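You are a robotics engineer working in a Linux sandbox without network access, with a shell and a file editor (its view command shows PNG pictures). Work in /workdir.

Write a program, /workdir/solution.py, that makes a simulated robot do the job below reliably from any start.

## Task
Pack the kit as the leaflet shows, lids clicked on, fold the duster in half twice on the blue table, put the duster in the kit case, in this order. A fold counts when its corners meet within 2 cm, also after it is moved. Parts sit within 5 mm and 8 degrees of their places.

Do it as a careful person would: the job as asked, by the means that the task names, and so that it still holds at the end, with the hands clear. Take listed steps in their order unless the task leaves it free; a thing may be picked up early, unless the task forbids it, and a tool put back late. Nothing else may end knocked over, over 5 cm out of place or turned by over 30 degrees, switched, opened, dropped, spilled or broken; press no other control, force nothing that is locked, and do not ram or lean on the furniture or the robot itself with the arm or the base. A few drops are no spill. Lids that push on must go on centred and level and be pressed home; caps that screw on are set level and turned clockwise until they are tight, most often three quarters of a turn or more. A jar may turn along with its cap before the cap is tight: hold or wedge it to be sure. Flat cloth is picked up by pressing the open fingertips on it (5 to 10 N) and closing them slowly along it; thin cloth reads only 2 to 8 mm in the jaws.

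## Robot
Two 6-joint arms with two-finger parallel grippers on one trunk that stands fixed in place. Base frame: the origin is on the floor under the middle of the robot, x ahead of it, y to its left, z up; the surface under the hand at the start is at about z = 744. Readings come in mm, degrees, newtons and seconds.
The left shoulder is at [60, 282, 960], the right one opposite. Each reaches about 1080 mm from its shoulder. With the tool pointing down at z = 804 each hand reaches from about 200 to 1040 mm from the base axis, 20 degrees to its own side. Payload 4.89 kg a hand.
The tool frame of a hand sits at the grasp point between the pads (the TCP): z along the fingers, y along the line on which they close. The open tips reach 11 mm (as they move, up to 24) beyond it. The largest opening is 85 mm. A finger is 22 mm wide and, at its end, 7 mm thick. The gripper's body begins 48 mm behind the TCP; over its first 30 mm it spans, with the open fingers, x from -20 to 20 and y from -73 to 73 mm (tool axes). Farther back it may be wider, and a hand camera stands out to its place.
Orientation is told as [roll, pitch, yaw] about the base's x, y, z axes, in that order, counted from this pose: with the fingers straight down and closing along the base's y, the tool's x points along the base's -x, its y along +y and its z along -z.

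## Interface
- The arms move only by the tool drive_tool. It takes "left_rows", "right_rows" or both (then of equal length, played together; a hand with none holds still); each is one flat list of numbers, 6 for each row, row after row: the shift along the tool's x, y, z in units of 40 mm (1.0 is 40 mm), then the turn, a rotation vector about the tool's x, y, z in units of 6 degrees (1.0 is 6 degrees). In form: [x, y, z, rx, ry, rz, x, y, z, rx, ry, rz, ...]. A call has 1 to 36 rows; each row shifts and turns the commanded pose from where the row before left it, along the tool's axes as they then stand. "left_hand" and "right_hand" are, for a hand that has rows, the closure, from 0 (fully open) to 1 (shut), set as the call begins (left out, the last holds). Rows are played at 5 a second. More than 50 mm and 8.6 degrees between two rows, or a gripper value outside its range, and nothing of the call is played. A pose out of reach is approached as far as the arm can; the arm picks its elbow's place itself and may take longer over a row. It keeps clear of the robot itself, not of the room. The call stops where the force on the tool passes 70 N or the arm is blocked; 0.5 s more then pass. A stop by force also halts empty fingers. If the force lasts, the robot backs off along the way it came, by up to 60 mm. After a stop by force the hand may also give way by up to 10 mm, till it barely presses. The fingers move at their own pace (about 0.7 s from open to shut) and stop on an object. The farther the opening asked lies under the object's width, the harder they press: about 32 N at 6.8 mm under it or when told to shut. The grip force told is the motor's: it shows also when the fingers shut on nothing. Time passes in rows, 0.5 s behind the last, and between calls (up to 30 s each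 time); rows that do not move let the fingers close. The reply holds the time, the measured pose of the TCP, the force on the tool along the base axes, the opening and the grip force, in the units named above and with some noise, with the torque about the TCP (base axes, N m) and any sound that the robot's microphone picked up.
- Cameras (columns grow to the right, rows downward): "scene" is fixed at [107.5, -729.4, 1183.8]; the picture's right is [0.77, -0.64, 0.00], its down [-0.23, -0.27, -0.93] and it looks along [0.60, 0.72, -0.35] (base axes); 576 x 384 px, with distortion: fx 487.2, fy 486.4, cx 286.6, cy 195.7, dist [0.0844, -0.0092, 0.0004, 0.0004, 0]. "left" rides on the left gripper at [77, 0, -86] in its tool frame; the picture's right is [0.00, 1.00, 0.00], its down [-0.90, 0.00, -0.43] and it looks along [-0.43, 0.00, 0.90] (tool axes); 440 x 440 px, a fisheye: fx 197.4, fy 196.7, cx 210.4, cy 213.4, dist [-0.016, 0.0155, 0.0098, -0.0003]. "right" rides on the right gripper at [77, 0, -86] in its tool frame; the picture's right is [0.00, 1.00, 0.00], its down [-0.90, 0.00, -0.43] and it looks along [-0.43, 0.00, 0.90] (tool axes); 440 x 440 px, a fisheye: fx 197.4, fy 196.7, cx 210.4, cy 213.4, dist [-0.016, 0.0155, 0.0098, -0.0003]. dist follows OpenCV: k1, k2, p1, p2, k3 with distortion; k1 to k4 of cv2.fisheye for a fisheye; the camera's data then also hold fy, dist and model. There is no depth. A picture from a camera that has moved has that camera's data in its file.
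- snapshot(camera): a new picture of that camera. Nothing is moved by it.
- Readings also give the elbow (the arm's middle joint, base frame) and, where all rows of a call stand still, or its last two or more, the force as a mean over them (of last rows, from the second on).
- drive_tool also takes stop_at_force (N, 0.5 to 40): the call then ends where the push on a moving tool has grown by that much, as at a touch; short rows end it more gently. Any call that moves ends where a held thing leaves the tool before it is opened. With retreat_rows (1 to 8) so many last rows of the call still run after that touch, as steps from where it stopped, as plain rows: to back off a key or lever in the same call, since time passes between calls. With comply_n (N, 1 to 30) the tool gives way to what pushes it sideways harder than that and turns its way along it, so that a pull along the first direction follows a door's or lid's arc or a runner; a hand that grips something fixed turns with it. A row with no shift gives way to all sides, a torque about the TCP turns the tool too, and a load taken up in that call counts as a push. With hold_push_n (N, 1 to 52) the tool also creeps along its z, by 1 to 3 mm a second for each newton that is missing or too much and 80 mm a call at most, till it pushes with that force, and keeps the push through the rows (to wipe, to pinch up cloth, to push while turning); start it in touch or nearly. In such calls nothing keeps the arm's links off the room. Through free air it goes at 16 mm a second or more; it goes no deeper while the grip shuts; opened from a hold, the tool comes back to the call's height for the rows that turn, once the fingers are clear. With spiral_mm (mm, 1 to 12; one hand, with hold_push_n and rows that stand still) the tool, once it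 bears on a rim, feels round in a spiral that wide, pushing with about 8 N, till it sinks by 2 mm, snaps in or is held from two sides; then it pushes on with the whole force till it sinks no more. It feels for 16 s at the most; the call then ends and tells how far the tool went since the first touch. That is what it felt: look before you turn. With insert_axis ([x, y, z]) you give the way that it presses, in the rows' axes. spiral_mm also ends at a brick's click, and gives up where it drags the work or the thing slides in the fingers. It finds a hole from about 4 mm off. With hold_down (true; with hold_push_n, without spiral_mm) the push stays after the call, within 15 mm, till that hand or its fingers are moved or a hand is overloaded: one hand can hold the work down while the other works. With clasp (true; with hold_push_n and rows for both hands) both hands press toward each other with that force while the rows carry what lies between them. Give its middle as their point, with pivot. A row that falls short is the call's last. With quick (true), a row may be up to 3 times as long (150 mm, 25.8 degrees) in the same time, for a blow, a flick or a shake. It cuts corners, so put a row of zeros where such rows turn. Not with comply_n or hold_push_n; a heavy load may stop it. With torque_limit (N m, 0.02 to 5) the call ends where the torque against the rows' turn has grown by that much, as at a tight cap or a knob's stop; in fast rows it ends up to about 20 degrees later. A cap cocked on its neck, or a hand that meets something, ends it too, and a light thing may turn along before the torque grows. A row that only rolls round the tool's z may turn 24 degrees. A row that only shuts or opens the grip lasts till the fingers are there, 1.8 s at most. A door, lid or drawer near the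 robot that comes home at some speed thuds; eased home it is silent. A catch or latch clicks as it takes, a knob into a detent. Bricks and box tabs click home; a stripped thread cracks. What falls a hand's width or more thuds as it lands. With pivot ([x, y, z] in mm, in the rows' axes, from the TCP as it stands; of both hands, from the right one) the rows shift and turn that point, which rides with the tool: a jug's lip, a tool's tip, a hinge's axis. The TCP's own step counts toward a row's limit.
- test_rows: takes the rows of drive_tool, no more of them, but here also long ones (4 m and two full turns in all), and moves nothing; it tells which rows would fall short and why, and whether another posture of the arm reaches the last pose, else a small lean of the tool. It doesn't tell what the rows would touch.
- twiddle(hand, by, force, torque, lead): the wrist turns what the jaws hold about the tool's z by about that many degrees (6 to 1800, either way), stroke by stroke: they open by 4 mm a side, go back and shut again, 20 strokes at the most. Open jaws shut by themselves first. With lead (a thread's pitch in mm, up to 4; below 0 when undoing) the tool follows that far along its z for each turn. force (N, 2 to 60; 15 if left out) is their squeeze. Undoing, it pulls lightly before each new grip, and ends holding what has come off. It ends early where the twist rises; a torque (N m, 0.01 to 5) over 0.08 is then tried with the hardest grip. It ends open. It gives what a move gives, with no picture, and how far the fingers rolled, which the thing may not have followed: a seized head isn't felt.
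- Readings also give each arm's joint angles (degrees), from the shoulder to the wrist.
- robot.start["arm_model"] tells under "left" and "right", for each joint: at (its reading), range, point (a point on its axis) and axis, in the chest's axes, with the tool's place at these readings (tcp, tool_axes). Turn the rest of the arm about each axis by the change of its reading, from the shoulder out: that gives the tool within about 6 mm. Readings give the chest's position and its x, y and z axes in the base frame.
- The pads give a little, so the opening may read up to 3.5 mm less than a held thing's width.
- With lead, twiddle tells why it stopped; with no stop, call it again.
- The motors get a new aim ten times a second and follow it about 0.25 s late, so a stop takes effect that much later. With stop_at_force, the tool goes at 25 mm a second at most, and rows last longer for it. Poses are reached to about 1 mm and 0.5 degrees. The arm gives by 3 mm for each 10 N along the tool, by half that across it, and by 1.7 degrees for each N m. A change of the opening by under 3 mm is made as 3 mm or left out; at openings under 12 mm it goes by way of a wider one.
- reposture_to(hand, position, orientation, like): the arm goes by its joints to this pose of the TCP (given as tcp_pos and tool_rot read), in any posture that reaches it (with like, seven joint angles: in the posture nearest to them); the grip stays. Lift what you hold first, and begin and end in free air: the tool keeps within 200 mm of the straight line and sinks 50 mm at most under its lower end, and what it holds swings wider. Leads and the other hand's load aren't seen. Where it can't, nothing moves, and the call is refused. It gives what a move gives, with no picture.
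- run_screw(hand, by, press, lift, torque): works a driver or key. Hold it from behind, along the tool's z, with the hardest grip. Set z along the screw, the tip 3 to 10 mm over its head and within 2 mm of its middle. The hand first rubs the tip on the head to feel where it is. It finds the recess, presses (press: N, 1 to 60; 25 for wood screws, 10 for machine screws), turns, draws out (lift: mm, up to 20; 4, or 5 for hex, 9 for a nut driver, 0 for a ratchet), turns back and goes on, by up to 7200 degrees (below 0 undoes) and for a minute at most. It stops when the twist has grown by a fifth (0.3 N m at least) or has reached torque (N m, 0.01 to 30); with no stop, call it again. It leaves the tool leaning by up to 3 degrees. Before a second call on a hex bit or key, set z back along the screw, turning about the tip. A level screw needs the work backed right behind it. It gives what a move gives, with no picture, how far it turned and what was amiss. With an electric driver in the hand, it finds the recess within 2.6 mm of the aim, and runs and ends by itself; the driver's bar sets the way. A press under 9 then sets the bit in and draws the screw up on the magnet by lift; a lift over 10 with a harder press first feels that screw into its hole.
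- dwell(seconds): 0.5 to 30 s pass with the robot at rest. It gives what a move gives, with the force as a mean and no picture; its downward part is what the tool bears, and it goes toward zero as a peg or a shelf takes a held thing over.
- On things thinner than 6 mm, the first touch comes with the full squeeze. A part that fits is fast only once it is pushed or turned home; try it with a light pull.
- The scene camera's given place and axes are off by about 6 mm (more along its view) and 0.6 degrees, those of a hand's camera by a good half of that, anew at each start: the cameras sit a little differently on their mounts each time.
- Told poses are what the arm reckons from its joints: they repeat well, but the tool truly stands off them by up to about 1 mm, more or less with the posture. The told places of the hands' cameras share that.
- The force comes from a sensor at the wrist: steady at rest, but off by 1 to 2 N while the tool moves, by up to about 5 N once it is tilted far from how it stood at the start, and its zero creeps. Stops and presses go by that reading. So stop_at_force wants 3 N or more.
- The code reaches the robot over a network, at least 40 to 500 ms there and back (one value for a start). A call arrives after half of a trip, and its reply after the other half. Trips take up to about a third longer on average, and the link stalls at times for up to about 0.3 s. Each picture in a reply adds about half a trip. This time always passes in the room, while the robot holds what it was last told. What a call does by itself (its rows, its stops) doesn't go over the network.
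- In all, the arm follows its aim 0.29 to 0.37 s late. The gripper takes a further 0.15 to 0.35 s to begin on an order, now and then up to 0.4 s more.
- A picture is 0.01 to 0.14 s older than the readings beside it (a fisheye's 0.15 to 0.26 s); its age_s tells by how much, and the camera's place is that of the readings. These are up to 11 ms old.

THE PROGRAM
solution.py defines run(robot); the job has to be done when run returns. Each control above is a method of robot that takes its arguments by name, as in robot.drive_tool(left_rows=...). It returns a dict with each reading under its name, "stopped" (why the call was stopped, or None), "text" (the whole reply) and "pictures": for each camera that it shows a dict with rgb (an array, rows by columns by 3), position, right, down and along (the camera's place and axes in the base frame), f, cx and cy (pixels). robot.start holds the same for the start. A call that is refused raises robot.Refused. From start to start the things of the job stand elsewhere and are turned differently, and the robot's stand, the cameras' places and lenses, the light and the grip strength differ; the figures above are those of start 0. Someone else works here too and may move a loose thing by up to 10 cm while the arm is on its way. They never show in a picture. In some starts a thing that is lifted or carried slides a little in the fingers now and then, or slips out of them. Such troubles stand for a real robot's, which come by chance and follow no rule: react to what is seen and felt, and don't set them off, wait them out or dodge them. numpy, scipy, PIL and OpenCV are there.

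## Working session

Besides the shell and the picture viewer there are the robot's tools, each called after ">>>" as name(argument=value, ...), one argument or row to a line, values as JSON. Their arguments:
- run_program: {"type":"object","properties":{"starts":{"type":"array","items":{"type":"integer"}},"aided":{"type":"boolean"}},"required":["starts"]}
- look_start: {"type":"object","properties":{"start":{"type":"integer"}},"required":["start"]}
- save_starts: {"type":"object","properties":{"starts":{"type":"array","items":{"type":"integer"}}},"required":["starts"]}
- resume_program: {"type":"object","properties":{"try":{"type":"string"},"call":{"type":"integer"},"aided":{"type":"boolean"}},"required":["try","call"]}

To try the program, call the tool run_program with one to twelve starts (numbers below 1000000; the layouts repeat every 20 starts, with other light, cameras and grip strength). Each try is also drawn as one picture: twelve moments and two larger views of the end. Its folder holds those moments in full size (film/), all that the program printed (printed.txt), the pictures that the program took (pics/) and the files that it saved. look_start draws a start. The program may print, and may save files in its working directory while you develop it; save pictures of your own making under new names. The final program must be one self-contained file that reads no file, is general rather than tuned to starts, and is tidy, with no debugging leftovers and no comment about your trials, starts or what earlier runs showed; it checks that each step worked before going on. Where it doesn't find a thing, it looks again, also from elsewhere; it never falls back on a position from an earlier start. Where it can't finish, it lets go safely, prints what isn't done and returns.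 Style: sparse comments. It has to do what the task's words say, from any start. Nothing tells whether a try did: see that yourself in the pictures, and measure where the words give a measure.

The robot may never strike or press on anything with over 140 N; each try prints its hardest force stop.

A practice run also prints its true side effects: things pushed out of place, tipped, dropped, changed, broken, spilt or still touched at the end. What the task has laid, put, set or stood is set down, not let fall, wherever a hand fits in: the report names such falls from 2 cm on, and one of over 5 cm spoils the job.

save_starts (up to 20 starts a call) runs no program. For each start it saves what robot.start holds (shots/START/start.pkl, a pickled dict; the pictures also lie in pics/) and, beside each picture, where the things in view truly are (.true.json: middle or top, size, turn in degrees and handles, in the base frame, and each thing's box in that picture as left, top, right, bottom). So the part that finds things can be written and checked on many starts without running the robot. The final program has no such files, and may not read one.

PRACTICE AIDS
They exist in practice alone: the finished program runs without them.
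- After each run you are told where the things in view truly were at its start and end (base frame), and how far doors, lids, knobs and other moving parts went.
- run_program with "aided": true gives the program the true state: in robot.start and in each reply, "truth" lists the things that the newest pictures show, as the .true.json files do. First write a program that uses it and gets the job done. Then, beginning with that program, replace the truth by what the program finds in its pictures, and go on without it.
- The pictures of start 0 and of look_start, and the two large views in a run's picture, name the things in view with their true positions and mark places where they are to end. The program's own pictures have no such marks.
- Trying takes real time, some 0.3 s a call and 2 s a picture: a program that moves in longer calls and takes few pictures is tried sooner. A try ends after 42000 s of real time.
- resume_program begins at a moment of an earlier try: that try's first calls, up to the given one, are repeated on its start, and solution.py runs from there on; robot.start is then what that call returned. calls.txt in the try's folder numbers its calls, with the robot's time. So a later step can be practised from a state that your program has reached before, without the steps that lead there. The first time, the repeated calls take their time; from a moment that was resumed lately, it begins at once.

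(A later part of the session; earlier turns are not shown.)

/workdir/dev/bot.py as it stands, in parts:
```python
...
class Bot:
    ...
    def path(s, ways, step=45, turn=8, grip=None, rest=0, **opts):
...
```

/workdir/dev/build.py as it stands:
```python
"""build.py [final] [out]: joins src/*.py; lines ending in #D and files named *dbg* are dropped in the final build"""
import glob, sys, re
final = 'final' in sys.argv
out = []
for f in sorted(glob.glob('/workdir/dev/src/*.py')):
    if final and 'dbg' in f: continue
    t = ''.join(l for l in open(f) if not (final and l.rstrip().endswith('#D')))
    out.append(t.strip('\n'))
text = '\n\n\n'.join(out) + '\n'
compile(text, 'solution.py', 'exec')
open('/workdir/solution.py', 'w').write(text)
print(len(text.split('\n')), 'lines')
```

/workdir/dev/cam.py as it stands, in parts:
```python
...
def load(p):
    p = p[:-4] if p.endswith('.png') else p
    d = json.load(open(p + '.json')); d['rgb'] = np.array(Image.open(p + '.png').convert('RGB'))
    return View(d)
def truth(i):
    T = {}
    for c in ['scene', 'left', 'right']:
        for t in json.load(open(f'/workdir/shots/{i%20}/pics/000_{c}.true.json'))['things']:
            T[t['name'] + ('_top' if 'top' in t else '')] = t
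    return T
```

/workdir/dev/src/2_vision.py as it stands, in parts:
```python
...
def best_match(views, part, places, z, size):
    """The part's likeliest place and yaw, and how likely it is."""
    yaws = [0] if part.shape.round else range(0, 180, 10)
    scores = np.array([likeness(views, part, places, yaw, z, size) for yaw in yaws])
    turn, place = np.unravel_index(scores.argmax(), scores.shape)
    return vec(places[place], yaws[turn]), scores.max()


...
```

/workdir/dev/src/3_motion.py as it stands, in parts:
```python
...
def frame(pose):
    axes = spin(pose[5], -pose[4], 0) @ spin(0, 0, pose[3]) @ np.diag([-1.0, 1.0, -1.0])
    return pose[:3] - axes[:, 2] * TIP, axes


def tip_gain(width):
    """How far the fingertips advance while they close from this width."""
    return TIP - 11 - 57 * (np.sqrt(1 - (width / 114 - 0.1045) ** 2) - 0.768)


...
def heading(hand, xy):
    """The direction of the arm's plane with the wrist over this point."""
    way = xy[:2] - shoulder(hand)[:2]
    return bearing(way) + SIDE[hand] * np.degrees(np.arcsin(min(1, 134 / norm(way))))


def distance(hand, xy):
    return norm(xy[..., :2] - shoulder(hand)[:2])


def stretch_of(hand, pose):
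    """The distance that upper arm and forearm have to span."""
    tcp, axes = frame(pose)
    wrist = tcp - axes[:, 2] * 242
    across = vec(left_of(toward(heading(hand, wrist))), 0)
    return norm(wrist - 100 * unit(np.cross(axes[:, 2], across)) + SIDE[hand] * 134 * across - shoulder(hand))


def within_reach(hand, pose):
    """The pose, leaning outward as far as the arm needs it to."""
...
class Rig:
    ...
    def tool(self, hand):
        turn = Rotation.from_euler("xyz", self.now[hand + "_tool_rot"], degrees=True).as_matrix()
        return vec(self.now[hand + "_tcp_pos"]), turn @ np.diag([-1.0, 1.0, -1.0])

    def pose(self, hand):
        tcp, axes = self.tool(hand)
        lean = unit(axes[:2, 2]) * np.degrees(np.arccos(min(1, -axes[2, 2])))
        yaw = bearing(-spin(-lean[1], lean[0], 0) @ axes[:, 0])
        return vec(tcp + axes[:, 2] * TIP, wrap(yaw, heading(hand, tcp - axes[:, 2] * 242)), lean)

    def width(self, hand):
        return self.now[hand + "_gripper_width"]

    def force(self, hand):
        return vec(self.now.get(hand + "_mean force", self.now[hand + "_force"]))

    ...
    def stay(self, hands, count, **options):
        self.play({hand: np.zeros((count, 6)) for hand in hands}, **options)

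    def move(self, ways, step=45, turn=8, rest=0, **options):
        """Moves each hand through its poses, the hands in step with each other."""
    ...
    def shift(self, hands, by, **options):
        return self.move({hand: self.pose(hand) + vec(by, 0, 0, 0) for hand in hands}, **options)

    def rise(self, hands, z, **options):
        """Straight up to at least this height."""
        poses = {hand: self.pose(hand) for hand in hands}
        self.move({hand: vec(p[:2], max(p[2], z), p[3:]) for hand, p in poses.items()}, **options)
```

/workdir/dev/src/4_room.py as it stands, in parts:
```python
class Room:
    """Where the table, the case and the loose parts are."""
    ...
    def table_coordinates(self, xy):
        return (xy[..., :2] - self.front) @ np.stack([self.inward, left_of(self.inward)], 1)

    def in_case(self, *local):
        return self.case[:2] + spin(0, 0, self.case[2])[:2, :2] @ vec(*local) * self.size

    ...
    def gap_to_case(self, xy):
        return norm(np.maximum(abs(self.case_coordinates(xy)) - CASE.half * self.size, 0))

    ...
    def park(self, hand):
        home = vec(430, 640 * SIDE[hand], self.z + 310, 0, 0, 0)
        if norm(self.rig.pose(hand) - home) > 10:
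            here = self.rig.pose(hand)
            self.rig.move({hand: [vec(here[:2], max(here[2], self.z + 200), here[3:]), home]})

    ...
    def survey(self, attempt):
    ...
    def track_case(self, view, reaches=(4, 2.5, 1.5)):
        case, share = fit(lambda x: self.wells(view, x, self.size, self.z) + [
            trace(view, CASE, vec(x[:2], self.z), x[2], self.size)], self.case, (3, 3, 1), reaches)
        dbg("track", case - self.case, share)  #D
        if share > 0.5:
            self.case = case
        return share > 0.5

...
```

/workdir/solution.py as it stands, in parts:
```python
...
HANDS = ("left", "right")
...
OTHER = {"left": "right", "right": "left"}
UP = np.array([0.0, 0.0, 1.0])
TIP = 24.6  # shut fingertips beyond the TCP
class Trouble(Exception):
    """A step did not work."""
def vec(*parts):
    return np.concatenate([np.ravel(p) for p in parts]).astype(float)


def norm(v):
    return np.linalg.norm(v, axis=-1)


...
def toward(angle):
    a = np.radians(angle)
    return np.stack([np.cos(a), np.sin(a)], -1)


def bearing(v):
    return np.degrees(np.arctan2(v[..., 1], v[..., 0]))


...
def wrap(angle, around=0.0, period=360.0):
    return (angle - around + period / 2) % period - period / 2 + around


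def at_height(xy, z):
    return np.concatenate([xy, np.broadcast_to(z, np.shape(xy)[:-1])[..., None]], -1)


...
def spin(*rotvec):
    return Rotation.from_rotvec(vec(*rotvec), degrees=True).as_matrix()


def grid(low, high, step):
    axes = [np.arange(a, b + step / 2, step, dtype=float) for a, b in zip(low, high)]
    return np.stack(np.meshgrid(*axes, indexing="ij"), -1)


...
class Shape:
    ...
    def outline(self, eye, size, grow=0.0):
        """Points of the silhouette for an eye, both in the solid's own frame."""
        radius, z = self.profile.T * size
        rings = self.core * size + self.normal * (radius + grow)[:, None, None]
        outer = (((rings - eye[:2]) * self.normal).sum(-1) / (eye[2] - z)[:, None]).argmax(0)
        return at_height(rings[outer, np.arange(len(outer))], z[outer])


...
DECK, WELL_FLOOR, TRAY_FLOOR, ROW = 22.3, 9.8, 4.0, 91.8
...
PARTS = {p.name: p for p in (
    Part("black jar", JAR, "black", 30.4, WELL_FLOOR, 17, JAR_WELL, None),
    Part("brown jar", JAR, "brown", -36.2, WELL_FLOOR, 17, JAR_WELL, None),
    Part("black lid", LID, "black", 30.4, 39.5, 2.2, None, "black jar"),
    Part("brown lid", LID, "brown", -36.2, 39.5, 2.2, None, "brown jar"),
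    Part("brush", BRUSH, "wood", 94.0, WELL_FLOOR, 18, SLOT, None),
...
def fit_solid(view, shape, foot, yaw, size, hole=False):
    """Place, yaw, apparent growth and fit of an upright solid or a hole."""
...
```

```bash
cd /workdir/dev/src && cat > 5_pack.py <<'E'
class Packer:
    """Puts the parts in their places in the case."""

    def __init__(self, room):
        self.room, self.rig, self.size = room, room.rig, room.size

    def girth(self, part):
        return 2 * part.shape.half[0] * self.size

    def grasp_pose(self, part, xy, foot, yaw):
        """The pose in which the hand holds the part with its foot at this height over the table."""
        return vec(xy[:2], self.room.z + foot + part.hold * self.size - tip_gain(self.girth(part)), yaw, 0, 0)

    def obstacles(self, but):
        """Points on top of all that stands on the table, with their heights."""
        room = self.room
        tops = [at_height(room.cells[room.yellow][::3], 45.0),
                at_height(room.cells[room.gap_to_case(room.cells) == 0][::5], DECK * self.size)]
        for part in PARTS.values():
            if part.name in room.packed:
                place, foot = vec(room.in_case(part.along, ROW), room.case[2]), part.seat
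            elif part.name in room.spots and part is not but:
                place, foot = room.spots[part.name], 0
            else:
                continue
            rim = part.shape.outline(UP * 1e5, self.size) @ spin(0, 0, place[2]).T
            tops.append(at_height(place[:2] + rim[:, :2], (foot + part.shape.height) * self.size))
        return np.vstack(tops)

    def freest_yaw(self, hand, part, place):
        """The yaw at which the open hand has most room around the part."""
        ahead, half = heading(hand, place), min(self.girth(part) + 20, 85) / 2
        yaws = ahead + np.arange(-150, 151, 10) if part.shape.round else wrap(place[2] + vec(90, 270), ahead)
        points = self.obstacles(part) - vec(place[:2], part.hold * self.size)
        boxes = [((-11, -half - 9, 0), (11, half + 9, 99)), ((-20, -half - 30, 28), (20, half + 30, 199)),
                 ((-45, -73, 70), (45, 73, 199)), ((-105, -25, 88), (0, 25, 199))]

        def room_at(yaw):
            local = points @ spin(0, 0, yaw)
            gap = min(np.maximum(low - local, local - high).max(1).min() for low, high in boxes)
            return min(gap, 25) - abs(yaw - ahead) / 30 - 99 * (abs(yaw - ahead) > 160)

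        return max(yaws, key=room_at)

    def carry(self, hand, part, goal):
        """Takes the held part to the goal, over whatever stands on the way."""
        start, tops = self.rig.pose(hand), self.obstacles(part)
        near = cdist(tops[:, :2], np.linspace(start[:2], goal[:2], 30)).min(1) < 95
        z = max(self.grasp_pose(part, goal, tops[near, 2].max(initial=0) + 22, 0)[2], goal[2], start[2])
        self.rig.move({hand: [vec(start[:2], z, start[3:]), vec(goal[:2], z, goal[3:]), goal]}, step=35, rest=1)
        self.check_held(hand, part)

    def check_held(self, hand, part):
        dbg("width", self.rig.width(hand) - self.girth(part))  #D
        if not -5 < self.rig.width(hand) - self.girth(part) < 3:
            raise Trouble(f"the {part.name} is not in the fingers")

    def pick(self, hand, part):
        rig, room = self.rig, self.room
        if part.name not in room.spots:
            raise Trouble(f"the {part.name} was not found")
        room.park(OTHER[hand])
        place, top = room.spots[part.name], room.z + part.shape.height * self.size
        yaw, here = self.freest_yaw(hand, part, place), rig.pose(hand)
        over = vec(place[:2] + 60 * toward(yaw), room.z + 120 * self.size, yaw, 0, 0)
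        rig.move({hand: [vec(here[:2], max(here[2], over[2]), here[3:]), over]}, grip=self.girth(part) + 20, rest=1)
        view = rig.view(hand)
        place, score = best_match([view], part, place[:2] + grid((-20, -20), (20, 20), 2).reshape(-1, 2), room.z, self.size)
        place, share = fit_solid(view, part.shape, vec(place[:2], room.z), place[2], self.size)
        dbg_pick(room, hand, part, place, score, share)  #D
        if score < 0.4 or share < 0.5:
            raise Trouble(f"the {part.name} is not where it was")
        room.spots[part.name] = place
        grasp = self.grasp_pose(part, place, 0, yaw if part.shape.round else wrap(place[2] + 90, yaw, 180))
        rig.move({hand: [vec(grasp[:2], over[2], grasp[3:]), vec(grasp[:2], top + 8, grasp[3:])]}, step=35, rest=1)
        if rig.move({hand: grasp}, step=5, stop_at_force=8) and rig.pose(hand)[2] > grasp[2] + 3:
            raise Trouble(f"the fingers met something at the {part.name}")
        rig.stay([hand], 1, grip=self.girth(part) - 10)
        self.check_held(hand, part)

    def lower(self, hand, goal, step=3):
        """Goes down till the touch; tells how far above the goal it came."""
        if not self.rig.move({hand: goal - vec(0, 0, 8, 0, 0, 0)}, step=step, stop_at_force=4):
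            raise Trouble("nothing bore the part")
        return self.rig.pose(hand)[2] - goal[2]

    def let_go(self, hand, part):
        self.rig.shift([hand], UP * max(0.0, 0.46 * (self.rig.force(hand)[2] - 2)))
        self.rig.stay([hand], 1, grip=self.girth(part) + 9)
        self.rig.shift([hand], UP * ((part.shape.height - part.hold) * self.size + 15), step=20)

    def set_down(self, hand, part, near):
        """Stands the held part on bare table, where both this hand and the packing hand reach it."""
        room = self.room
        cells = room.cells[::4, ::4].reshape(-1, 2)
        free = np.minimum(ndimage.distance_transform_edt(np.pad(room.bare, 1))[1:-1:4, 1:-1:4].ravel() * 3,
                          cdist(cells, self.obstacles(part)[:, :2]).min(1))
        far = np.maximum(distance(hand, cells), distance(room.packer, cells))
        xy = cells[(np.minimum(free, 85) - np.maximum(far, 850) - norm(cells - near) / 50).argmax()]
        yaw = (heading(hand, xy) + heading(room.packer, xy)) / 2
        self.carry(hand, part, self.grasp_pose(part, xy, 20, yaw))
        self.lower(hand, self.grasp_pose(part, xy, 0, yaw))
        self.let_go(hand, part)
        room.spots[part.name] = vec(xy, yaw + 90)

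    def put(self, hand, part):
        rig, room = self.rig, self.room
        goal, seat = room.in_case(part.along, ROW), part.seat * self.size
        yaw = wrap(room.case[2] + (0 if part.shape.round else 90), heading(hand, goal), 180)
        self.carry(hand, part, self.grasp_pose(part, goal, seat + 50, yaw))
        half = part.shape.half[::-1] * self.size + 2
        foot = TIP - tip_gain(self.girth(part)) + part.hold * self.size
        view = rig.view(hand, held=[(vec(-half, foot - part.shape.height * self.size - 2), vec(half, foot + 2))])
        if not room.track_case(view):
            raise Trouble("the case is not where it was")
        goal = room.in_case(part.along, ROW)
        dbg_put(room, hand, part, goal, foot)  #D
        rig.move({hand: self.grasp_pose(part, goal, seat + 22, yaw)}, step=20, rest=1)
        high = self.lower(hand, self.grasp_pose(part, goal, seat, yaw))
        dbg("high", high)  #D
        if high > 4:
            rig.stay([hand], 3, hold_push_n=10, spiral_mm=4)
            dbg("spiral", rig.pose(hand) - self.grasp_pose(part, goal, seat, yaw))  #D
        if part.on:
            rig.stay([hand], 8, hold_push_n=50)
            dbg("pressed", rig.pose(hand) - self.grasp_pose(part, goal, seat, yaw), "snap" in rig.now["text"])  #D
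        self.let_go(hand, part)
        room.packed.append(part.name)
        rig.rise([hand], room.z + 140, grip=85, rest=1)
        view = rig.view(hand)
        dbg_done(room, part)  #D

    def pack(self, part):
        room = self.room
        for attempt in range(4):
            try:
                if part.name in room.spots and distance(room.packer, room.spots[part.name]) > 880:
                    self.pick(OTHER[room.packer], part)
                    self.set_down(OTHER[room.packer], part, room.spots[part.name][:2])
                self.pick(room.packer, part)
                self.put(room.packer, part)
                return
            except Trouble as trouble:
                dbg("TROUBLE", trouble)  #D
                print("T", part.name, trouble)  #D
                for hand in HANDS:
                    if -5 < self.rig.width(hand) - self.girth(part) < 3:
                        self.set_down(hand, part, self.rig.pose(hand)[:2])
                self.rig.rise(HANDS, room.z + 200)
                room.survey(attempt + 1)
        raise Trouble(f"the {part.name} is not packed")
E
cat > 8_dbg.py <<'E'
import pickle, time
np.set_printoptions(precision=2, suppress=True, linewidth=260)
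NAMES = {'black jar': 'black cream jar', 'brown jar': 'brown cream jar', 'black lid': 'black jar lid', 'brown lid': 'brown jar lid', 'brush': 'suede brush', 'bottle': 'cleaner bottle', 'cap': 'bottle cap'}
TRUTH, SHOTS = {}, []
def dbg(*a):
    with open("log.txt", "a") as f: print(*[round(float(x), 2) if isinstance(x, (float, np.floating)) else x for x in a], file=f)
class Spy:
    def __init__(s, robot):
        s.robot, s.start, s.Refused, s.last = robot, robot.start, robot.Refused, robot.start; s.note(robot.start)
        for h in HANDS: s.shot(h, robot.start)
    def note(s, r):
        for t in r.get('truth') or []: TRUTH[t['name'] + ('_top' if 'top' in t else '')] = t
    def shot(s, h, r):
        SHOTS.append(dict(hand=h, pic=r['pictures'][h], now={k: v for k, v in s.last.items() if k not in ('pictures', 'text', 'truth')}, T=dict(TRUTH), tag=''))
    def snapshot(s, camera):
        r = s.robot.snapshot(camera=camera); s.note(r); s.shot(camera, r); dbg('  #%d' % (len(SHOTS) - 1), camera); return r
    def __getattr__(s, name):
        def call(**k):
            r = s.last = getattr(s.robot, name)(**k); s.note(r)
            hs = [h for h in HANDS if h + '_rows' in k] or HANDS
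            extra = [l[:110] for l in r['text'].split('\n') if not l.startswith(('left_', 'right_', 'chest', 'time', 'truth')) and 'joints allow' not in l]
            dbg('    %.1f' % r['time'], *['%s=%.2f' % (a[:9], b) for a, b in k.items() if 'rows' not in a], *['%s %s %s F%s w%.1f' % (h[0], r[h + '_tcp_pos'], r[h + '_tool_rot'], r[h + '_force'], r[h + '_gripper_width']) for h in hs], *extra)
            return r
        return call
def tag(name, **k): SHOTS[-1].update(tag=name, **k)
def dbg_save():
    pickle.dump(SHOTS, open('shots.pkl', 'wb'))
def state(room): return dict(z=room.z, size=room.size, case=room.case, errors={h: c.error.copy() for h, c in room.rig.cameras.items()}, tints={h: c.tint for h, c in room.rig.cameras.items()}, packed=list(room.packed), front=room.front, inward=room.inward, depth=room.depth, length=room.length)
def dbg_parts(room, views):
    tag('survey', room=state(room))
    if not TRUTH: return
    c, t = TRUTH['kit case'], TRUTH['blue table_top']; n = toward(wrap(t['yaw'], 0, 90))
    dbg('SURVEY dz', room.z - t['top'][2], 'case', room.case[:2] - c['centre'][:2], wrap(room.case[2] - c['yaw']), 'ds', 100 * room.size - c['size'][0] / 2.48, 'front', room.table_coordinates(vec(t['top'][:2]) - n * t['size'][1] / 2), bearing(room.inward) - bearing(n), room.depth, room.length,
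        'parts', [int(norm(room.spots[n][:2] - TRUTH[m]['centre'][:2])) if n in room.spots else None for n, m in NAMES.items() if n not in room.packed])
def dbg_pick(room, hand, part, place, score, share):
    tag('pick', part=part.name, room=state(room))
    if TRUTH: dbg('PICK', hand, part.name, (place[:2] - TRUTH[NAMES[part.name]]['centre'][:2]) @ room.rig.tool(hand)[1][:2, :2], score, share)
def dbg_put(room, hand, part, goal, foot):
    tag('put', part=part.name, room=state(room))
    if not TRUTH: return
    p, R = room.rig.tool(hand); t = TRUTH[NAMES[part.name]]
    dbg('HELD', part.name, (t['centre'] - p) @ R - UP * (foot - part.shape.height * room.size / 2), t.get('tilt'))
def dbg_done(room, part):
    tag('done', part=part.name, room=state(room))
    if not TRUTH: return
    t = TRUTH[NAMES[part.name]]
    dbg('DONE', part.name, t['centre'] - vec(room.in_case(part.along, ROW), room.z + (part.seat + part.shape.height / 2) * room.size), t.get('tilt'))
E
cat > 9_run.py <<'E'
def run(robot):
    robot = Spy(robot)  #D
    try:
        room = Room(Rig(robot))
        room.survey(0)
        packer = Packer(room)
        for part in PARTS.values():
            packer.pack(part)
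    except Trouble as trouble:
        print("Not done:", trouble)
    finally:  #D
        dbg_save()  #D
E
cd /workdir && python3 dev/build.py && python3 - <<'E'
import sys; sys.path[:0]=['/workdir']
from solution import *
import pickle
class R: start=pickle.load(open('/workdir/shots/0/start.pkl','rb'))
rig=Rig(R)
for h in HANDS:
    p=rig.pose(h); print(p, stretch_of(h,p), np.sqrt(425**2+392**2+2*425*392*np.cos(np.radians(R.start[h+'_joint angles'][3]))), heading(h,p))
print(within_reach('right',vec(940,-330,1020,0,0,0)))
p=vec(700,100,800,50,10,-15); t,a=frame(p); rig.now=dict(left_tcp_pos=t,left_tool_rot=Rotation.from_matrix(a@np.diag([-1,1,-1.])).as_euler('xyz',degrees=True)); print(rig.pose('left'))
sys.path.insert(0,'/workdir/dev'); from cam import truth
for i in range(20):
    R.start=pickle.load(open(f'/workdir/shots/{i}/start.pkl','rb')); r=Room(Rig(R)); t=truth(i)['blue table_top']; n=toward(wrap(t['yaw'],0,90))
    print(i,r.table_coordinates(vec(t['top'][:2])-n*355),round(bearing(r.inward)-bearing(n),1),int(r.depth),int(r.length))
E
```

```text
812 lines
[ 567.54  286.1  1062.5     0.2     0.1     0.  ] 549.360412431084 549.3399473916415 0.011306066853908447
[ 523.7 -199.7 1036.     0.     0.     0. ] 523.3103300671318 523.5838240458861 10.28141995688847
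[ 940.   -330.   1020.      0.      5.92   -0.3 ]
[700. 100. 800.  50.  10. -15.]
0 [4.8  7.61] 0.4 616 1342
1 [14.52 -4.61] -0.3 725 1304
2 [-0.44  9.5 ] 0.4 615 1286
3 [ 1.14 -3.16] -1.3 702 1284
4 [6.78 0.65] -0.2 542 1299
5 [ 8.1 -7.3] -1.4 544 1276
6 [ 9.17 -6.33] -0.6 719 1308
7 [1.09 2.14] 0.4 581 1267
8 [22.19  2.54] -1.5 489 1283
9 [14.78 -3.59] -0.2 378 1282
10 [11.2  14.32] 0.7 542 1301
11 [  3.1 -13.2] -0.8 518 1303
12 [ 5.58 -1.22] 0.1 610 1274
13 [12.89  2.97] -0.4 708 1326
14 [ 1.05 -1.2 ] -1.0 691 1283
15 [13.61  9.2 ] 1.1 683 1316
16 [12.78 -1.32] -0.9 695 1295
17 [ 7.43 -2.43] -0.4 531 1271
18 [6.61 4.45] -0.0 524 1292
19 [13.22 -8.39] -2.0 616 1292
```

>>> run_program(
  starts=[28,29,30,31,32,33,34,35,36,37,38,39],
  aided=true,
)

```text
start 28: the program crashed; ended at 348 s after 156 calls; force stops 0; side effects: none; picture: runs/024_start28/film.png
truly, at the start (base frame, mm): kit case middle [808.0, -438.0, 746.0], turned 91.0 degrees; cleaner bottle middle [576.0, 128.0, 782.0], turned -59.0 degrees; suede brush middle [765.0, 136.0, 751.0], turned -177.0 degrees; brown cream jar middle [650.0, 271.0, 754.0], turned -29.0 degrees; black cream jar middle [593.0, -83.0, 754.0], turned 130.0 degrees; bottle cap middle [675.0, 361.0, 746.0], turned -76.0 degrees; brown jar lid middle [830.0, -49.0, 740.0], turned -102.0 degrees; black jar lid middle [726.0, -200.0, 740.0], turned -19.0 degrees; duster middle [908.0, 220.0, 753.0], its own corners [[838.0, 286.0, 742.0], [893.0, 203.0, 735.0], [858.0, 168.0, 740.0], [951.0, 316.0, 735.0]], 25% lying open; blue table top [881.0, -82.0, 734.0], turned -94.0 degrees; kit case top [854.0, -437.0, 738.0], turned 91.0 degrees; kit leaflet middle [1057.0, -314.0, 869.0], turned -81.0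 degrees
truly, at the end (base frame, mm): kit case middle [808.0, -436.0, 746.0], turned 91.0 degrees; cleaner bottle middle [709.0, -542.0, 792.0], turned 173.0 degrees; suede brush middle [706.0, -335.0, 761.0], turned -89.0 degrees; brown cream jar middle [709.0, -478.0, 764.0], turned -172.0 degrees; black cream jar middle [708.0, -403.0, 764.0], turned 29.0 degrees; bottle cap middle [675.0, 361.0, 746.0], turned -76.0 degrees; brown jar lid middle [709.0, -478.0, 783.0], turned 150.0 degrees; black jar lid middle [708.0, -403.0, 783.0], turned -119.0 degrees; duster middle [908.0, 220.0, 753.0], its own corners [[838.0, 286.0, 742.0], [893.0, 203.0, 735.0], [858.0, 168.0, 740.0], [951.0, 316.0, 735.0]], 25% lying open; blue table top [881.0, -82.0, 734.0], turned -94.0 degrees; kit case top [854.0, -436.0, 738.0], turned 91.0 degrees; kit leaflet middle [1058.0, -314.0, 869.0], turned -81.0 degrees
ine 735, in pack
    self.pick(OTHER[room.packer], part)
    ~~~~~~~~~^^^^^^^^^^^^^^^^^^^^^^^^^^
  File "solution.py", line 663, in pick
    rig.move({hand: [vec(here[:2], max(here[2], over[2]), here[3:]), over]}, grip=self.girth(part) + 20, rest=1)
    ~~~~~~~~^^^^^^^^^^^^^^^^^^^^^^^^^^^^^^^^^^^^^^^^^^^^^^^^^^^^^^^^^^^^^^^^^^^^^^^^^^^^^^^^^^^^^^^^^^^^^^^^^^^^
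  File "solution.py", line 465, in move
    raise Trouble("a hand did not get where it was sent")
<run_path>.Trouble: a hand did not get where it was sent

During handling of the above exception, another exception occurred:

Traceback (most recent call last):
  File "solution.py", line 807, in run
    packer.pack(part)
    ~~~~~~~~~~~^^^^^^
  File "solution.py", line 747, in pack
    room.survey(attempt + 1)
    ~~~~~~~~~~~^^^^^^^^^^^^^
  File "solution.py", line 558, in survey
    self.case = max((vec(found[:2], found[2] + turn) for turn in (0, 90, 180, 270)), key=lambda case: fit(
                ~~~^^^^^^^^^^^^^^^^^^^^^^^^^^^^^^^^^^^^^^^^^^^^^^^^^^^^^^^^^^^^^^^^^^^^^^^^^^^^^^^^^^^^^^^
  File "solution.py", line 558, in <lambda>
    self.case = max((vec(found[:2], found[2] + turn) for turn in (0, 90, 180, 270)), key=lambda case: fit(
                                                                                                      ~~~^
  File "solution.py", line 230, in fit
    seen = vec(*[o.view.sees(o.points) for o in outlines])
  File "solution.py", line 25, in vec
    return np.concatenate([np.ravel(p) for p in parts]).astype(float)
           ~~~~~~~~~~~~~~^^^^^^^^^^^^^^^^^^^^^^^^^^^^^^
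ValueError: need at least one array to concatenate

start 29: the program ran to its end; ended at 287 s after 150 calls; force stops 0; side effects: none; picture: runs/024_start29/film.png
truly, at the start (base frame, mm): kit case middle [749.0, -574.0, 743.0], turned -57.0 degrees; cleaner bottle middle [697.0, 325.0, 776.0], turned -17.0 degrees; suede brush middle [757.0, 147.0, 747.0], turned 136.0 degrees; brown cream jar middle [688.0, -169.0, 751.0], turned 131.0 degrees; black cream jar middle [862.0, -329.0, 751.0], turned 67.0 degrees; bottle cap middle [702.0, 37.0, 743.0], turned -23.0 degrees; brown jar lid middle [644.0, 127.0, 737.0], turned -42.0 degrees; black jar lid middle [703.0, -54.0, 737.0], turned 151.0 degrees; duster middle [926.0, 137.0, 751.0], its own corners [[864.0, 214.0, 736.0], [911.0, 132.0, 732.0], [905.0, 8.0, 732.0], [1027.0, 215.0, 732.0]], 30% lying open; blue table top [880.0, -178.0, 732.0], turned -96.0 degrees; kit case top [712.0, -599.0, 735.0], turned -57.0 degrees
truly, at the end (base frame, mm): kit case middle [751.0, -574.0, 743.0], turned -56.0 degrees; cleaner bottle middle [697.0, 325.0, 776.0], turned -17.0 degrees; suede brush middle [757.0, 147.0, 747.0], turned 136.0 degrees; brown cream jar middle [809.0, -489.0, 760.0], turned 63.0 degrees; black cream jar middle [848.0, -547.0, 760.0], turned 13.0 degrees; bottle cap middle [702.0, 37.0, 743.0], turned -23.0 degrees; brown jar lid middle [644.0, 127.0, 737.0], turned -42.0 degrees; black jar lid middle [962.0, -331.0, 737.0], turned 133.0 degrees; duster middle [926.0, 137.0, 751.0], its own corners [[864.0, 214.0, 736.0], [911.0, 132.0, 732.0], [905.0, 8.0, 732.0], [1027.0, 215.0, 732.0]], 30% lying open; blue table top [880.0, -178.0, 732.0], turned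 -96.0 degrees; kit case top [714.0, -598.0, 735.0], turned -56.0 degrees; kit leaflet middle [1089.0, -413.0, 866.0], turned -98.0 degrees
T black lid stopped in row 3 (right hand): it sank and bears again, or is held from two sides; the commanded pose is now the measured one
T black lid stopped in row 3 (right hand): it sank and bears again, or is held from two sides; the commanded pose is now the measured one
T black lid the black lid is not in the fingers
T black lid a hand did not get where it was sent
Not done: the black lid is not packed

start 30: the program crashed; ended at 409 s after 204 calls; force stops 0; side effects: none; picture: runs/024_start30/film.png
truly, at the start (base frame, mm): kit case middle [776.0, -388.0, 749.0], turned -47.0 degrees; cleaner bottle middle [815.0, 259.0, 784.0], turned -83.0 degrees; suede brush middle [675.0, 145.0, 754.0], turned -141.0 degrees; brown cream jar middle [636.0, 274.0, 757.0], turned -126.0 degrees; black cream jar middle [678.0, -36.0, 757.0], turned 0.0 degrees; bottle cap middle [766.0, 83.0, 749.0], turned 27.0 degrees; brown jar lid middle [629.0, -123.0, 743.0], turned 58.0 degrees; black jar lid middle [803.0, -130.0, 743.0], turned 141.0 degrees; duster middle [895.0, 204.0, 759.0], its own corners [[823.0, 280.0, 750.0], [867.0, 192.0, 738.0], [851.0, 152.0, 772.0], [910.0, 313.0, 739.0]], 25% lying open; blue table top [898.0, -140.0, 737.0], turned -92.0 degrees; kit case top [743.0, -420.0, 741.0], turned -47.0 degrees
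truly, at the end (base frame, mm): kit case middle [777.0, -387.0, 749.0], turned -48.0 degrees; cleaner bottle middle [780.0, -243.0, 794.0], turned -131.0 degrees; suede brush middle [917.0, -397.0, 764.0], turned -46.0 degrees; brown cream jar middle [825.0, -291.0, 767.0], turned -167.0 degrees; black cream jar middle [874.0, -346.0, 767.0], turned -60.0 degrees; bottle cap middle [766.0, 83.0, 749.0], turned 27.0 degrees; brown jar lid middle [825.0, -291.0, 785.0], turned -5.0 degrees; black jar lid middle [874.0, -346.0, 785.0], turned 52.0 degrees; duster middle [894.0, 204.0, 758.0], its own corners [[820.0, 266.0, 765.0], [867.0, 192.0, 738.0], [851.0, 152.0, 772.0], [910.0, 314.0, 739.0]], 25% lying open; blue table top [898.0, -140.0, 737.0], turned -92.0 degrees; kit case top [743.0, -418.0, 741.0], turned -48.0 degrees
T black lid stopped in row 3 (right hand): it sank and bears again, or is held from two sides; the commanded pose is now the measured one
T bottle the bottle was not found
T bottle the bottle was not found
T cap the cap was not found
Traceback (most recent call last):
  File "solution.py", line 737, in pack
    self.pick(room.packer, part)
    ~~~~~~~~~^^^^^^^^^^^^^^^^^^^
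  File "solution.py", line 658, in pick
    raise Trouble(f"the {part.name} was not found")
<run_path>.Trouble: the cap was not found

During handling of the above exception, another exception occurred:

Traceback (most recent call last):
  File "solution.py", line 807, in run
    packer.pack(part)
    ~~~~~~~~~~~^^^^^^
  File "solution.py", line 747, in pack
    room.survey(attempt + 1)
    ~~~~~~~~~~~^^^^^^^^^^^^^
  File "solution.py", line 558, in survey
    self.case = max((vec(found[:2], found[2] + turn) for turn in (0, 90, 180, 270)), key=lambda case: fit(
                ~~~^^^^^^^^^^^^^^^^^^^^^^^^^^^^^^^^^^^^^^^^^^^^^^^^^^^^^^^^^^^^^^^^^^^^^^^^^^^^^^^^^^^^^^^
  File "solution.py", line 558, in <lambda>
    self.case = max((vec(found[:2], found[2] + turn) for turn in (0, 90, 180, 270)), key=lambda case: fit(
                                                                                                      ~~~^
  File "solution.py", line 230, in fit
    seen = vec(*[o.view.sees(o.points) for o in outlines])
  File "solution.py", line 25, in vec
    return np.concatenate([np.ravel(p) for p in parts]).astype(float)
           ~~~~~~~~~~~~~~^^^^^^^^^^^^^^^^^^^^^^^^^^^^^^
ValueError: need at least one array to concatenate

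start 31: the program ran to its end; ended at 332 s after 154 calls; force stops 0; side effects: none; picture: runs/024_start31/film.png
truly, at the start (base frame, mm): kit case middle [828.0, -319.0, 759.0], turned -122.0 degrees; cleaner bottle middle [648.0, 203.0, 792.0], turned 61.0 degrees; suede brush middle [710.0, 194.0, 763.0], turned 15.0 degrees; brown cream jar middle [691.0, -85.0, 766.0], turned -27.0 degrees; black cream jar middle [658.0, 334.0, 766.0], turned 94.0 degrees; bottle cap middle [743.0, 89.0, 758.0], turned 86.0 degrees; brown jar lid middle [846.0, 37.0, 753.0], turned -19.0 degrees; black jar lid middle [695.0, -2.0, 753.0], turned -149.0 degrees; duster middle [916.0, 178.0, 767.0], its own corners [[825.0, 243.0, 755.0], [890.0, 172.0, 749.0], [920.0, 98.0, 772.0], [960.0, 289.0, 748.0]], 32% lying open; blue table top [913.0, -50.0, 747.0], turned -88.0 degrees; kit case top [792.0, -296.0, 751.0], turned -122.0 degrees
truly, at the end (base frame, mm): kit case middle [830.0, -319.0, 759.0], turned -122.0 degrees; cleaner bottle middle [962.0, -286.0, 801.0], turned 86.0 degrees; suede brush middle [859.0, -449.0, 772.0], turned 58.0 degrees; brown cream jar middle [929.0, -338.0, 776.0], turned -18.0 degrees; black cream jar middle [893.0, -396.0, 776.0], turned 104.0 degrees; bottle cap middle [962.0, -286.0, 839.0], turned 123.0 degrees; brown jar lid middle [929.0, -338.0, 793.0], turned 11.0 degrees; black jar lid middle [893.0, -396.0, 793.0], turned -112.0 degrees; duster middle [916.0, 178.0, 767.0], its own corners [[825.0, 243.0, 755.0], [890.0, 172.0, 749.0], [920.0, 98.0, 772.0], [960.0, 289.0, 748.0]], 32% lying open; blue table top [913.0, -50.0, 747.0], turned -88.0 degrees; kit case top [793.0, -296.0, 751.0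], turned -122.0 degrees; kit leaflet middle [1145.0, -194.0, 875.0], turned -85.0 degrees

start 32: the program ran to its end; ended at 401 s after 216 calls; force stops 0; side effects: none; picture: runs/024_start32/film.png
truly, at the start (base frame, mm): kit case middle [756.0, -90.0, 745.0], turned -144.0 degrees; cleaner bottle middle [613.0, 278.0, 777.0], turned 52.0 degrees; suede brush middle [744.0, 566.0, 749.0], turned 68.0 degrees; brown cream jar middle [639.0, 149.0, 752.0], turned -116.0 degrees; black cream jar middle [541.0, 294.0, 752.0], turned 170.0 degrees; bottle cap middle [499.0, 534.0, 744.0], turned 34.0 degrees; brown jar lid middle [632.0, 442.0, 739.0], turned 56.0 degrees; black jar lid middle [536.0, 385.0, 739.0], turned 42.0 degrees; duster middle [885.0, 432.0, 753.0], its own corners [[797.0, 468.0, 743.0], [870.0, 416.0, 738.0], [848.0, 374.0, 738.0], [907.0, 543.0, 734.0]], 25% lying open; blue table top [866.0, 133.0, 733.0], turned -84.0 degrees; kit case top [730.0, -55.0, 737.0], turned -144.0 degrees
truly, at the end (base frame, mm): kit case middle [756.0, -89.0, 745.0], turned -144.0 degrees; cleaner bottle middle [603.0, 247.0, 777.0], turned -9.0 degrees; suede brush middle [734.0, -220.0, 758.0], turned 36.0 degrees; brown cream jar middle [842.0, -143.0, 761.0], turned -109.0 degrees; black cream jar middle [786.0, -183.0, 761.0], turned 160.0 degrees; bottle cap middle [499.0, 534.0, 744.0], turned 34.0 degrees; brown jar lid middle [843.0, -143.0, 780.0], turned 57.0 degrees; black jar lid middle [786.0, -183.0, 779.0], turned 92.0 degrees; duster middle [885.0, 432.0, 753.0], its own corners [[797.0, 468.0, 743.0], [870.0, 416.0, 738.0], [848.0, 374.0, 738.0], [907.0, 543.0, 734.0]], 25% lying open; blue table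 top [866.0, 133.0, 733.0], turned -84.0 degrees; kit case top [731.0, -54.0, 737.0], turned -144.0 degrees; kit leaflet middle [1059.0, 44.0, 862.0], turned -80.0 degrees
T brown lid the brown lid is not in the fingers
T bottle the bottle was not found
T bottle the bottle was not found
T bottle the bottle was not found
T bottle the bottle was not found
Not done: the bottle is not packed

start 33: the program ran to its end; ended at 383 s after 204 calls; force stops 0; side effects: none; picture: runs/024_start33/film.png
truly, at the start (base frame, mm): kit case middle [697.0, -186.0, 757.0], turned -16.0 degrees; cleaner bottle middle [605.0, 537.0, 790.0], turned -17.0 degrees; suede brush middle [515.0, 393.0, 761.0], turned -120.0 degrees; brown cream jar middle [582.0, 606.0, 764.0], turned -148.0 degrees; black cream jar middle [580.0, 238.0, 764.0], turned -26.0 degrees; bottle cap middle [510.0, 133.0, 756.0], turned -77.0 degrees; brown jar lid middle [670.0, 192.0, 751.0], turned -172.0 degrees; black jar lid middle [493.0, 64.0, 751.0], turned -125.0 degrees; duster middle [752.0, 364.0, 769.0], its own corners [[684.0, 423.0, 751.0], [744.0, 366.0, 746.0], [701.0, 311.0, 762.0], [799.0, 465.0, 746.0]], 24% lying open; blue table top [764.0, 85.0, 745.0], turned -87.0 degrees; kit case top [685.0, -229.0, 749.0], turned -16.0 degrees
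truly, at the end (base frame, mm): kit case middle [701.0, -185.0, 757.0], turned -16.0 degrees; cleaner bottle middle [605.0, 537.0, 790.0], turned -17.0 degrees; suede brush middle [515.0, 393.0, 761.0], turned -120.0 degrees; brown cream jar middle [690.0, -83.0, 774.0], turned 68.0 degrees; black cream jar middle [756.0, -102.0, 774.0], turned -75.0 degrees; bottle cap middle [510.0, 133.0, 756.0], turned -77.0 degrees; brown jar lid middle [670.0, 192.0, 751.0], turned -172.0 degrees; black jar lid middle [679.0, 53.0, 751.0], turned -152.0 degrees; duster middle [752.0, 364.0, 769.0], its own corners [[684.0, 423.0, 751.0], [744.0, 366.0, 746.0], [701.0, 311.0, 762.0], [799.0, 465.0, 746.0]], 24% lying open; blue table top [764.0, 85.0, 745.0], turned -87.0 degrees; kit case top [689.0, -227.0, 749.0], turned -16.0 degrees; kit leaflet middle [999.0, -103.0, 889.0], turned -90.0 degrees
T brown jar the brown jar is not where it was
T black lid stopped in row 3 (right hand): it sank and bears again, or is held from two sides; the commanded pose is now the measured one
T black lid stopped in row 3 (right hand): it sank and bears again, or is held from two sides; the commanded pose is now the measured one
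T black lid stopped in row 3 (right hand): it sank and bears again, or is held from two sides; the commanded pose is now the measured one
T black lid stopped in row 3 (right hand): it sank and bears again, or is held from two sides; the commanded pose is now the measured one
Not done: the black lid is not packed

start 34: the program ran to its end; ended at 554 s after 271 calls; force stops 0; side effects: none; picture: runs/024_start34/film.png
truly, at the start (base frame, mm): kit case middle [701.0, -441.0, 748.0], turned 106.0 degrees; cleaner bottle middle [572.0, 152.0, 782.0], turned 91.0 degrees; suede brush middle [468.0, 249.0, 752.0], turned -121.0 degrees; brown cream jar middle [578.0, -37.0, 756.0], turned -69.0 degrees; black cream jar middle [667.0, -61.0, 756.0], turned -167.0 degrees; bottle cap middle [607.0, 343.0, 747.0], turned -115.0 degrees; brown jar lid middle [587.0, -176.0, 742.0], turned 144.0 degrees; black jar lid middle [474.0, 27.0, 742.0], turned 68.0 degrees; duster middle [766.0, 168.0, 757.0], its own corners [[677.0, 182.0, 751.0], [719.0, 156.0, 737.0], [766.0, 93.0, 749.0], [795.0, 255.0, 737.0]], 22% lying open; blue table top [768.0, -133.0, 736.0], turned -89.0 degrees; kit case top [744.0, -428.0, 740.0], turned 106.0 degrees
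truly, at the end (base frame, mm): kit case middle [701.0, -442.0, 748.0], turned 106.0 degrees; cleaner bottle middle [533.0, 101.0, 753.0], turned 141.0 degrees; suede brush middle [580.0, -370.0, 762.0], turned -74.0 degrees; brown cream jar middle [618.0, -505.0, 765.0], turned 162.0 degrees; black cream jar middle [600.0, -438.0, 765.0], turned 98.0 degrees; bottle cap middle [607.0, 343.0, 747.0], turned -115.0 degrees; brown jar lid middle [618.0, -505.0, 783.0], turned 57.0 degrees; black jar lid middle [600.0, -438.0, 783.0], turned -64.0 degrees; duster middle [766.0, 168.0, 757.0], its own corners [[677.0, 182.0, 751.0], [719.0, 156.0, 737.0], [766.0, 93.0, 749.0], [795.0, 255.0, 737.0]], 22% lying open; kit case top [745.0, -430.0, 740.0], turned 106.0 degrees; kit leaflet middle [992.0, -295.0, 863.0], turned -90.0 degrees
T brown jar stopped in row 5 (right hand): the held thing left the tool; the commanded pose is now the measured one
T brown jar the case is not where it was
T brown jar the brown jar is not in the fingers
T black lid stopped in row 3 (right hand): it sank and bears again, or is held from two sides; the commanded pose is now the measured one
T bottle the bottle was not found
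T bottle the bottle was not found
T bottle stopped in row 5 (right hand): the held thing left the tool; the commanded pose is now the measured one
T bottle the bottle is not where it was
Not done: the bottle is not packed

start 35: the program ran to its end; ended at 355 s after 173 calls; force stops 0; side effects: none; picture: runs/024_start35/film.png
truly, at the start (base frame, mm): kit case middle [539.0, -520.0, 758.0], turned -109.0 degrees; cleaner bottle middle [655.0, 263.0, 796.0], turned 35.0 degrees; suede brush middle [486.0, 274.0, 763.0], turned 175.0 degrees; brown cream jar middle [429.0, -8.0, 767.0], turned 111.0 degrees; black cream jar middle [546.0, -156.0, 767.0], turned -8.0 degrees; bottle cap middle [478.0, 110.0, 758.0], turned 86.0 degrees; brown jar lid middle [525.0, -235.0, 752.0], turned -155.0 degrees; black jar lid middle [577.0, -65.0, 752.0], turned 174.0 degrees; duster middle [767.0, 90.0, 767.0], its own corners [[706.0, 166.0, 752.0], [763.0, 99.0, 746.0], [714.0, 52.0, 778.0], [832.0, 184.0, 746.0]], 27% lying open; blue table top [721.0, -182.0, 745.0], turned -96.0 degrees; kit case top [492.0, -504.0, 750.0], turned -109.0 degrees; kit leaflet middle [941.0, -451.0, 869.0], turned -98.0 degrees
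truly, at the end (base frame, mm): kit case middle [542.0, -516.0, 758.0], turned -110.0 degrees; cleaner bottle middle [655.0, 263.0, 796.0], turned 35.0 degrees; suede brush middle [486.0, 274.0, 763.0], turned 175.0 degrees; brown cream jar middle [657.0, -513.0, 778.0], turned -31.0 degrees; black cream jar middle [631.0, -586.0, 778.0], turned -161.0 degrees; bottle cap middle [478.0, 110.0, 758.0], turned 86.0 degrees; brown jar lid middle [525.0, -235.0, 752.0], turned -155.0 degrees; black jar lid middle [733.0, -344.0, 752.0], turned 104.0 degrees; duster middle [767.0, 90.0, 767.0], its own corners [[706.0, 166.0, 752.0], [763.0, 99.0, 746.0], [714.0, 52.0, 778.0], [832.0, 184.0, 746.0]], 27% lying open; blue table top [721.0, -182.0, 745.0], turned -96.0 degrees; kit case top [496.0, -499.0, 750.0], turned -110.0 degrees; kit leaflet middle [941.0, -451.0, 869.0], turned -98.0 degrees
T black lid stopped in row 3 (right hand): it sank and bears again, or is held from two sides; the commanded pose is now the measured one
T black lid stopped in row 3 (right hand): it sank and bears again, or is held from two sides; the commanded pose is now the measured one
T black lid stopped in row 3 (right hand): it sank and bears again, or is held from two sides; the commanded pose is now the measured one
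T black lid stopped in row 3 (right hand): it sank and bears again, or is held from two sides; the commanded pose is now the measured one
Not done: the black lid is not packed

start 36: the program ran to its end; ended at 272 s after 131 calls; force stops 0; side effects: none; picture: runs/024_start36/film.png
truly, at the start (base frame, mm): kit case middle [657.0, -190.0, 751.0], turned 9.0 degrees; cleaner bottle middle [452.0, 490.0, 785.0], turned -8.0 degrees; suede brush middle [571.0, 188.0, 755.0], turned -33.0 degrees; brown cream jar middle [445.0, -46.0, 759.0], turned 169.0 degrees; black cream jar middle [422.0, 344.0, 759.0], turned -11.0 degrees; bottle cap middle [527.0, 298.0, 751.0], turned -2.0 degrees; brown jar lid middle [449.0, 203.0, 745.0], turned -71.0 degrees; black jar lid middle [557.0, 50.0, 745.0], turned 149.0 degrees; duster middle [728.0, 293.0, 760.0], its own corners [[661.0, 368.0, 746.0], [715.0, 307.0, 740.0], [681.0, 241.0, 771.0], [804.0, 386.0, 740.0]], 29% lying open; blue table top [740.0, 9.0, 739.0], turned -86.0 degrees; kit case top [663.0, -235.0, 743.0], turned 9.0 degrees
truly, at the end (base frame, mm): kit case middle [655.0, -189.0, 751.0], turned 8.0 degrees; cleaner bottle middle [540.0, -107.0, 795.0], turned -63.0 degrees; suede brush middle [739.0, -77.0, 765.0], turned 9.0 degrees; brown cream jar middle [603.0, -97.0, 769.0], turned 167.0 degrees; black cream jar middle [674.0, -88.0, 769.0], turned -41.0 degrees; bottle cap middle [540.0, -107.0, 835.0], turned -46.0 degrees; brown jar lid middle [603.0, -97.0, 787.0], turned -111.0 degrees; black jar lid middle [674.0, -88.0, 787.0], turned 129.0 degrees; duster middle [728.0, 293.0, 760.0], its own corners [[661.0, 368.0, 746.0], [715.0, 307.0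, 740.0], [681.0, 241.0, 771.0], [804.0, 386.0, 740.0]], 29% lying open; blue table top [740.0, 9.0, 739.0], turned -86.0 degrees; kit case top [662.0, -233.0, 743.0], turned 8.0 degrees; kit leaflet middle [964.0, -181.0, 871.0], turned -93.0 degrees

start 37: the program ran to its end; ended at 644 s after 338 calls; force stops 0; side effects: none; picture: runs/024_start37/film.png
truly, at the start (base frame, mm): kit case middle [769.0, -219.0, 744.0], turned 99.0 degrees; cleaner bottle middle [592.0, 349.0, 780.0], turned 148.0 degrees; suede brush middle [631.0, 506.0, 749.0], turned -55.0 degrees; brown cream jar middle [642.0, 7.0, 752.0], turned -16.0 degrees; black cream jar middle [680.0, 161.0, 752.0], turned -81.0 degrees; bottle cap middle [675.0, 390.0, 744.0], turned -51.0 degrees; brown jar lid middle [817.0, 80.0, 738.0], turned 176.0 degrees; black jar lid middle [865.0, -8.0, 738.0], turned -125.0 degrees; duster middle [879.0, 311.0, 754.0], its own corners [[813.0, 385.0, 744.0], [859.0, 304.0, 733.0], [829.0, 277.0, 752.0], [944.0, 406.0, 733.0]], 25% lying open; blue table top [877.0, 34.0, 732.0], turned -85.0 degrees; kit case top [815.0, -211.0, 736.0], turned 99.0 degrees
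truly, at the end (base frame, mm): kit case middle [769.0, -222.0, 744.0], turned 99.0 degrees; cleaner bottle middle [603.0, 267.0, 750.0], turned 169.0 degrees; suede brush middle [655.0, -136.0, 759.0], turned -80.0 degrees; brown cream jar middle [678.0, -277.0, 763.0], turned -96.0 degrees; black cream jar middle [666.0, -204.0, 763.0], turned 177.0 degrees; bottle cap middle [675.0, 390.0, 744.0], turned -51.0 degrees; brown jar lid middle [678.0, -277.0, 781.0], turned 89.0 degrees; black jar lid middle [666.0, -204.0, 782.0], turned 149.0 degrees; duster middle [879.0, 311.0, 754.0], its own corners [[813.0, 385.0, 744.0], [859.0, 304.0, 733.0], [829.0, 277.0, 752.0], [944.0, 406.0, 733.0]], 25% lying open; blue table top [877.0, 34.0, 732.0], turned -85.0 degrees; kit case top [815.0, -214.0, 736.0], turned 99.0 degrees; kit leaflet middle [1074.0, -231.0, 873.0], turned -89.0 degrees
T brown jar the case is not where it was
T brown jar the case is not where it was
T brown jar the case is not where it was
T black lid stopped in row 3 (right hand): it sank and bears again, or is held from two sides; the commanded pose is now the measured one
T bottle stopped in row 7 (right hand): the held thing left the tool; the commanded pose is now the measured one
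T bottle the bottle is not where it was
T bottle the bottle is not where it was
T bottle the bottle is not where it was
Not done: the bottle is not packed

start 38: the program ran to its end; ended at 347 s after 170 calls; force stops 0; side effects: none; picture: runs/024_start38/film.png
truly, at the start (base frame, mm): kit case middle [776.0, -159.0, 747.0], turned 126.0 degrees; cleaner bottle middle [650.0, 249.0, 782.0], turned 166.0 degrees; suede brush middle [879.0, 456.0, 751.0], turned -130.0 degrees; brown cream jar middle [613.0, 383.0, 755.0], turned -104.0 degrees; black cream jar middle [768.0, 122.0, 755.0], turned 20.0 degrees; bottle cap middle [527.0, 336.0, 746.0], turned -172.0 degrees; brown jar lid middle [683.0, 562.0, 741.0], turned -135.0 degrees; black jar lid middle [609.0, 140.0, 741.0], turned -33.0 degrees; duster middle [903.0, 324.0, 755.0], its own corners [[828.0, 403.0, 755.0], [890.0, 330.0, 736.0], [850.0, 279.0, 766.0], [973.0, 420.0, 737.0]], 28% lying open; blue table top [880.0, 35.0, 735.0], turned -87.0 degrees; kit case top [813.0, -132.0, 739.0], turned 126.0 degrees
truly, at the end (base frame, mm): kit case middle [776.0, -159.0, 747.0], turned 126.0 degrees; cleaner bottle middle [688.0, 178.0, 782.0], turned -125.0 degrees; suede brush middle [879.0, 456.0, 751.0], turned -130.0 degrees; brown cream jar middle [817.0, -397.0, 755.0], turned -157.0 degrees; black cream jar middle [677.0, -191.0, 765.0], turned 6.0 degrees; bottle cap middle [527.0, 336.0, 746.0], turned -172.0 degrees; brown jar lid middle [683.0, 562.0, 741.0], turned -135.0 degrees; black jar lid middle [609.0, 140.0, 741.0], turned -33.0 degrees; duster middle [903.0, 324.0, 755.0], its own corners [[828.0, 403.0, 755.0], [890.0, 330.0, 736.0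], [850.0, 279.0, 766.0], [973.0, 420.0, 737.0]], 28% lying open; blue table top [880.0, 35.0, 735.0], turned -87.0 degrees; kit case top [813.0, -132.0, 739.0], turned 126.0 degrees; kit leaflet middle [1111.0, -109.0, 871.0], turned -93.0 degrees
T brown jar the case is not where it was
T brown jar the case is not where it was
T brown jar the case is not where it was
T brown jar the case is not where it was
Not done: the brown jar is not packed

start 39: the program ran to its end; ended at 371 s after 181 calls; force stops 0; side effects: none; picture: runs/024_start39/film.png
truly, at the start (base frame, mm): kit case middle [756.0, -327.0, 743.0], turned 78.0 degrees; cleaner bottle middle [516.0, 277.0, 777.0], turned -144.0 degrees; suede brush middle [764.0, -107.0, 748.0], turned 48.0 degrees; brown cream jar middle [528.0, -94.0, 751.0], turned 71.0 degrees; black cream jar middle [617.0, 314.0, 751.0], turned 75.0 degrees; bottle cap middle [590.0, 83.0, 743.0], turned 4.0 degrees; brown jar lid middle [616.0, 182.0, 738.0], turned -65.0 degrees; black jar lid middle [649.0, -77.0, 738.0], turned -163.0 degrees; duster middle [799.0, 224.0, 753.0], its own corners [[707.0, 264.0, 737.0], [763.0, 203.0, 736.0], [773.0, 169.0, 752.0], [883.0, 326.0, 733.0]], 26% lying open; blue table top [820.0, -118.0, 732.0], turned -88.0 degrees; kit case top [799.0, -336.0, 736.0], turned 78.0 degrees
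truly, at the end (base frame, mm): kit case middle [758.0, -327.0, 743.0], turned 77.0 degrees; cleaner bottle middle [516.0, 277.0, 777.0], turned -144.0 degrees; suede brush middle [764.0, -107.0, 748.0], turned 48.0 degrees; brown cream jar middle [657.0, -342.0, 761.0], turned -175.0 degrees; black cream jar middle [547.0, -234.0, 751.0], turned -175.0 degrees; bottle cap middle [590.0, 83.0, 743.0], turned 4.0 degrees; brown jar lid middle [616.0, 182.0, 738.0], turned -65.0 degrees; black jar lid middle [547.0, -234.0, 769.0], turned -176.0 degrees; duster middle [799.0, 224.0, 753.0], its own corners [[707.0, 264.0, 737.0], [763.0, 203.0, 736.0], [773.0, 169.0, 752.0], [883.0, 326.0, 733.0]], 26% lying open; blue table top [820.0, -118.0, 732.0], turned -88.0 degrees; kit case top [801.0, -336.0, 736.0], turned 77.0 degrees; kit leaflet middle [1064.0, -345.0, 862.0], turned -86.0 degrees
T brown jar stopped in row 8 (right hand): the held thing left the tool; the commanded pose is now the measured one
T black lid stopped in row 3 (right hand): it sank and bears again, or is held from two sides; the commanded pose is now the measured one
T black lid stopped in row 3 (right hand): it sank and bears again, or is held from two sides; the commanded pose is now the measured one
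T black lid the black lid is not where it was
T black lid the black lid is not where it was
Not done: the black lid is not packed
```

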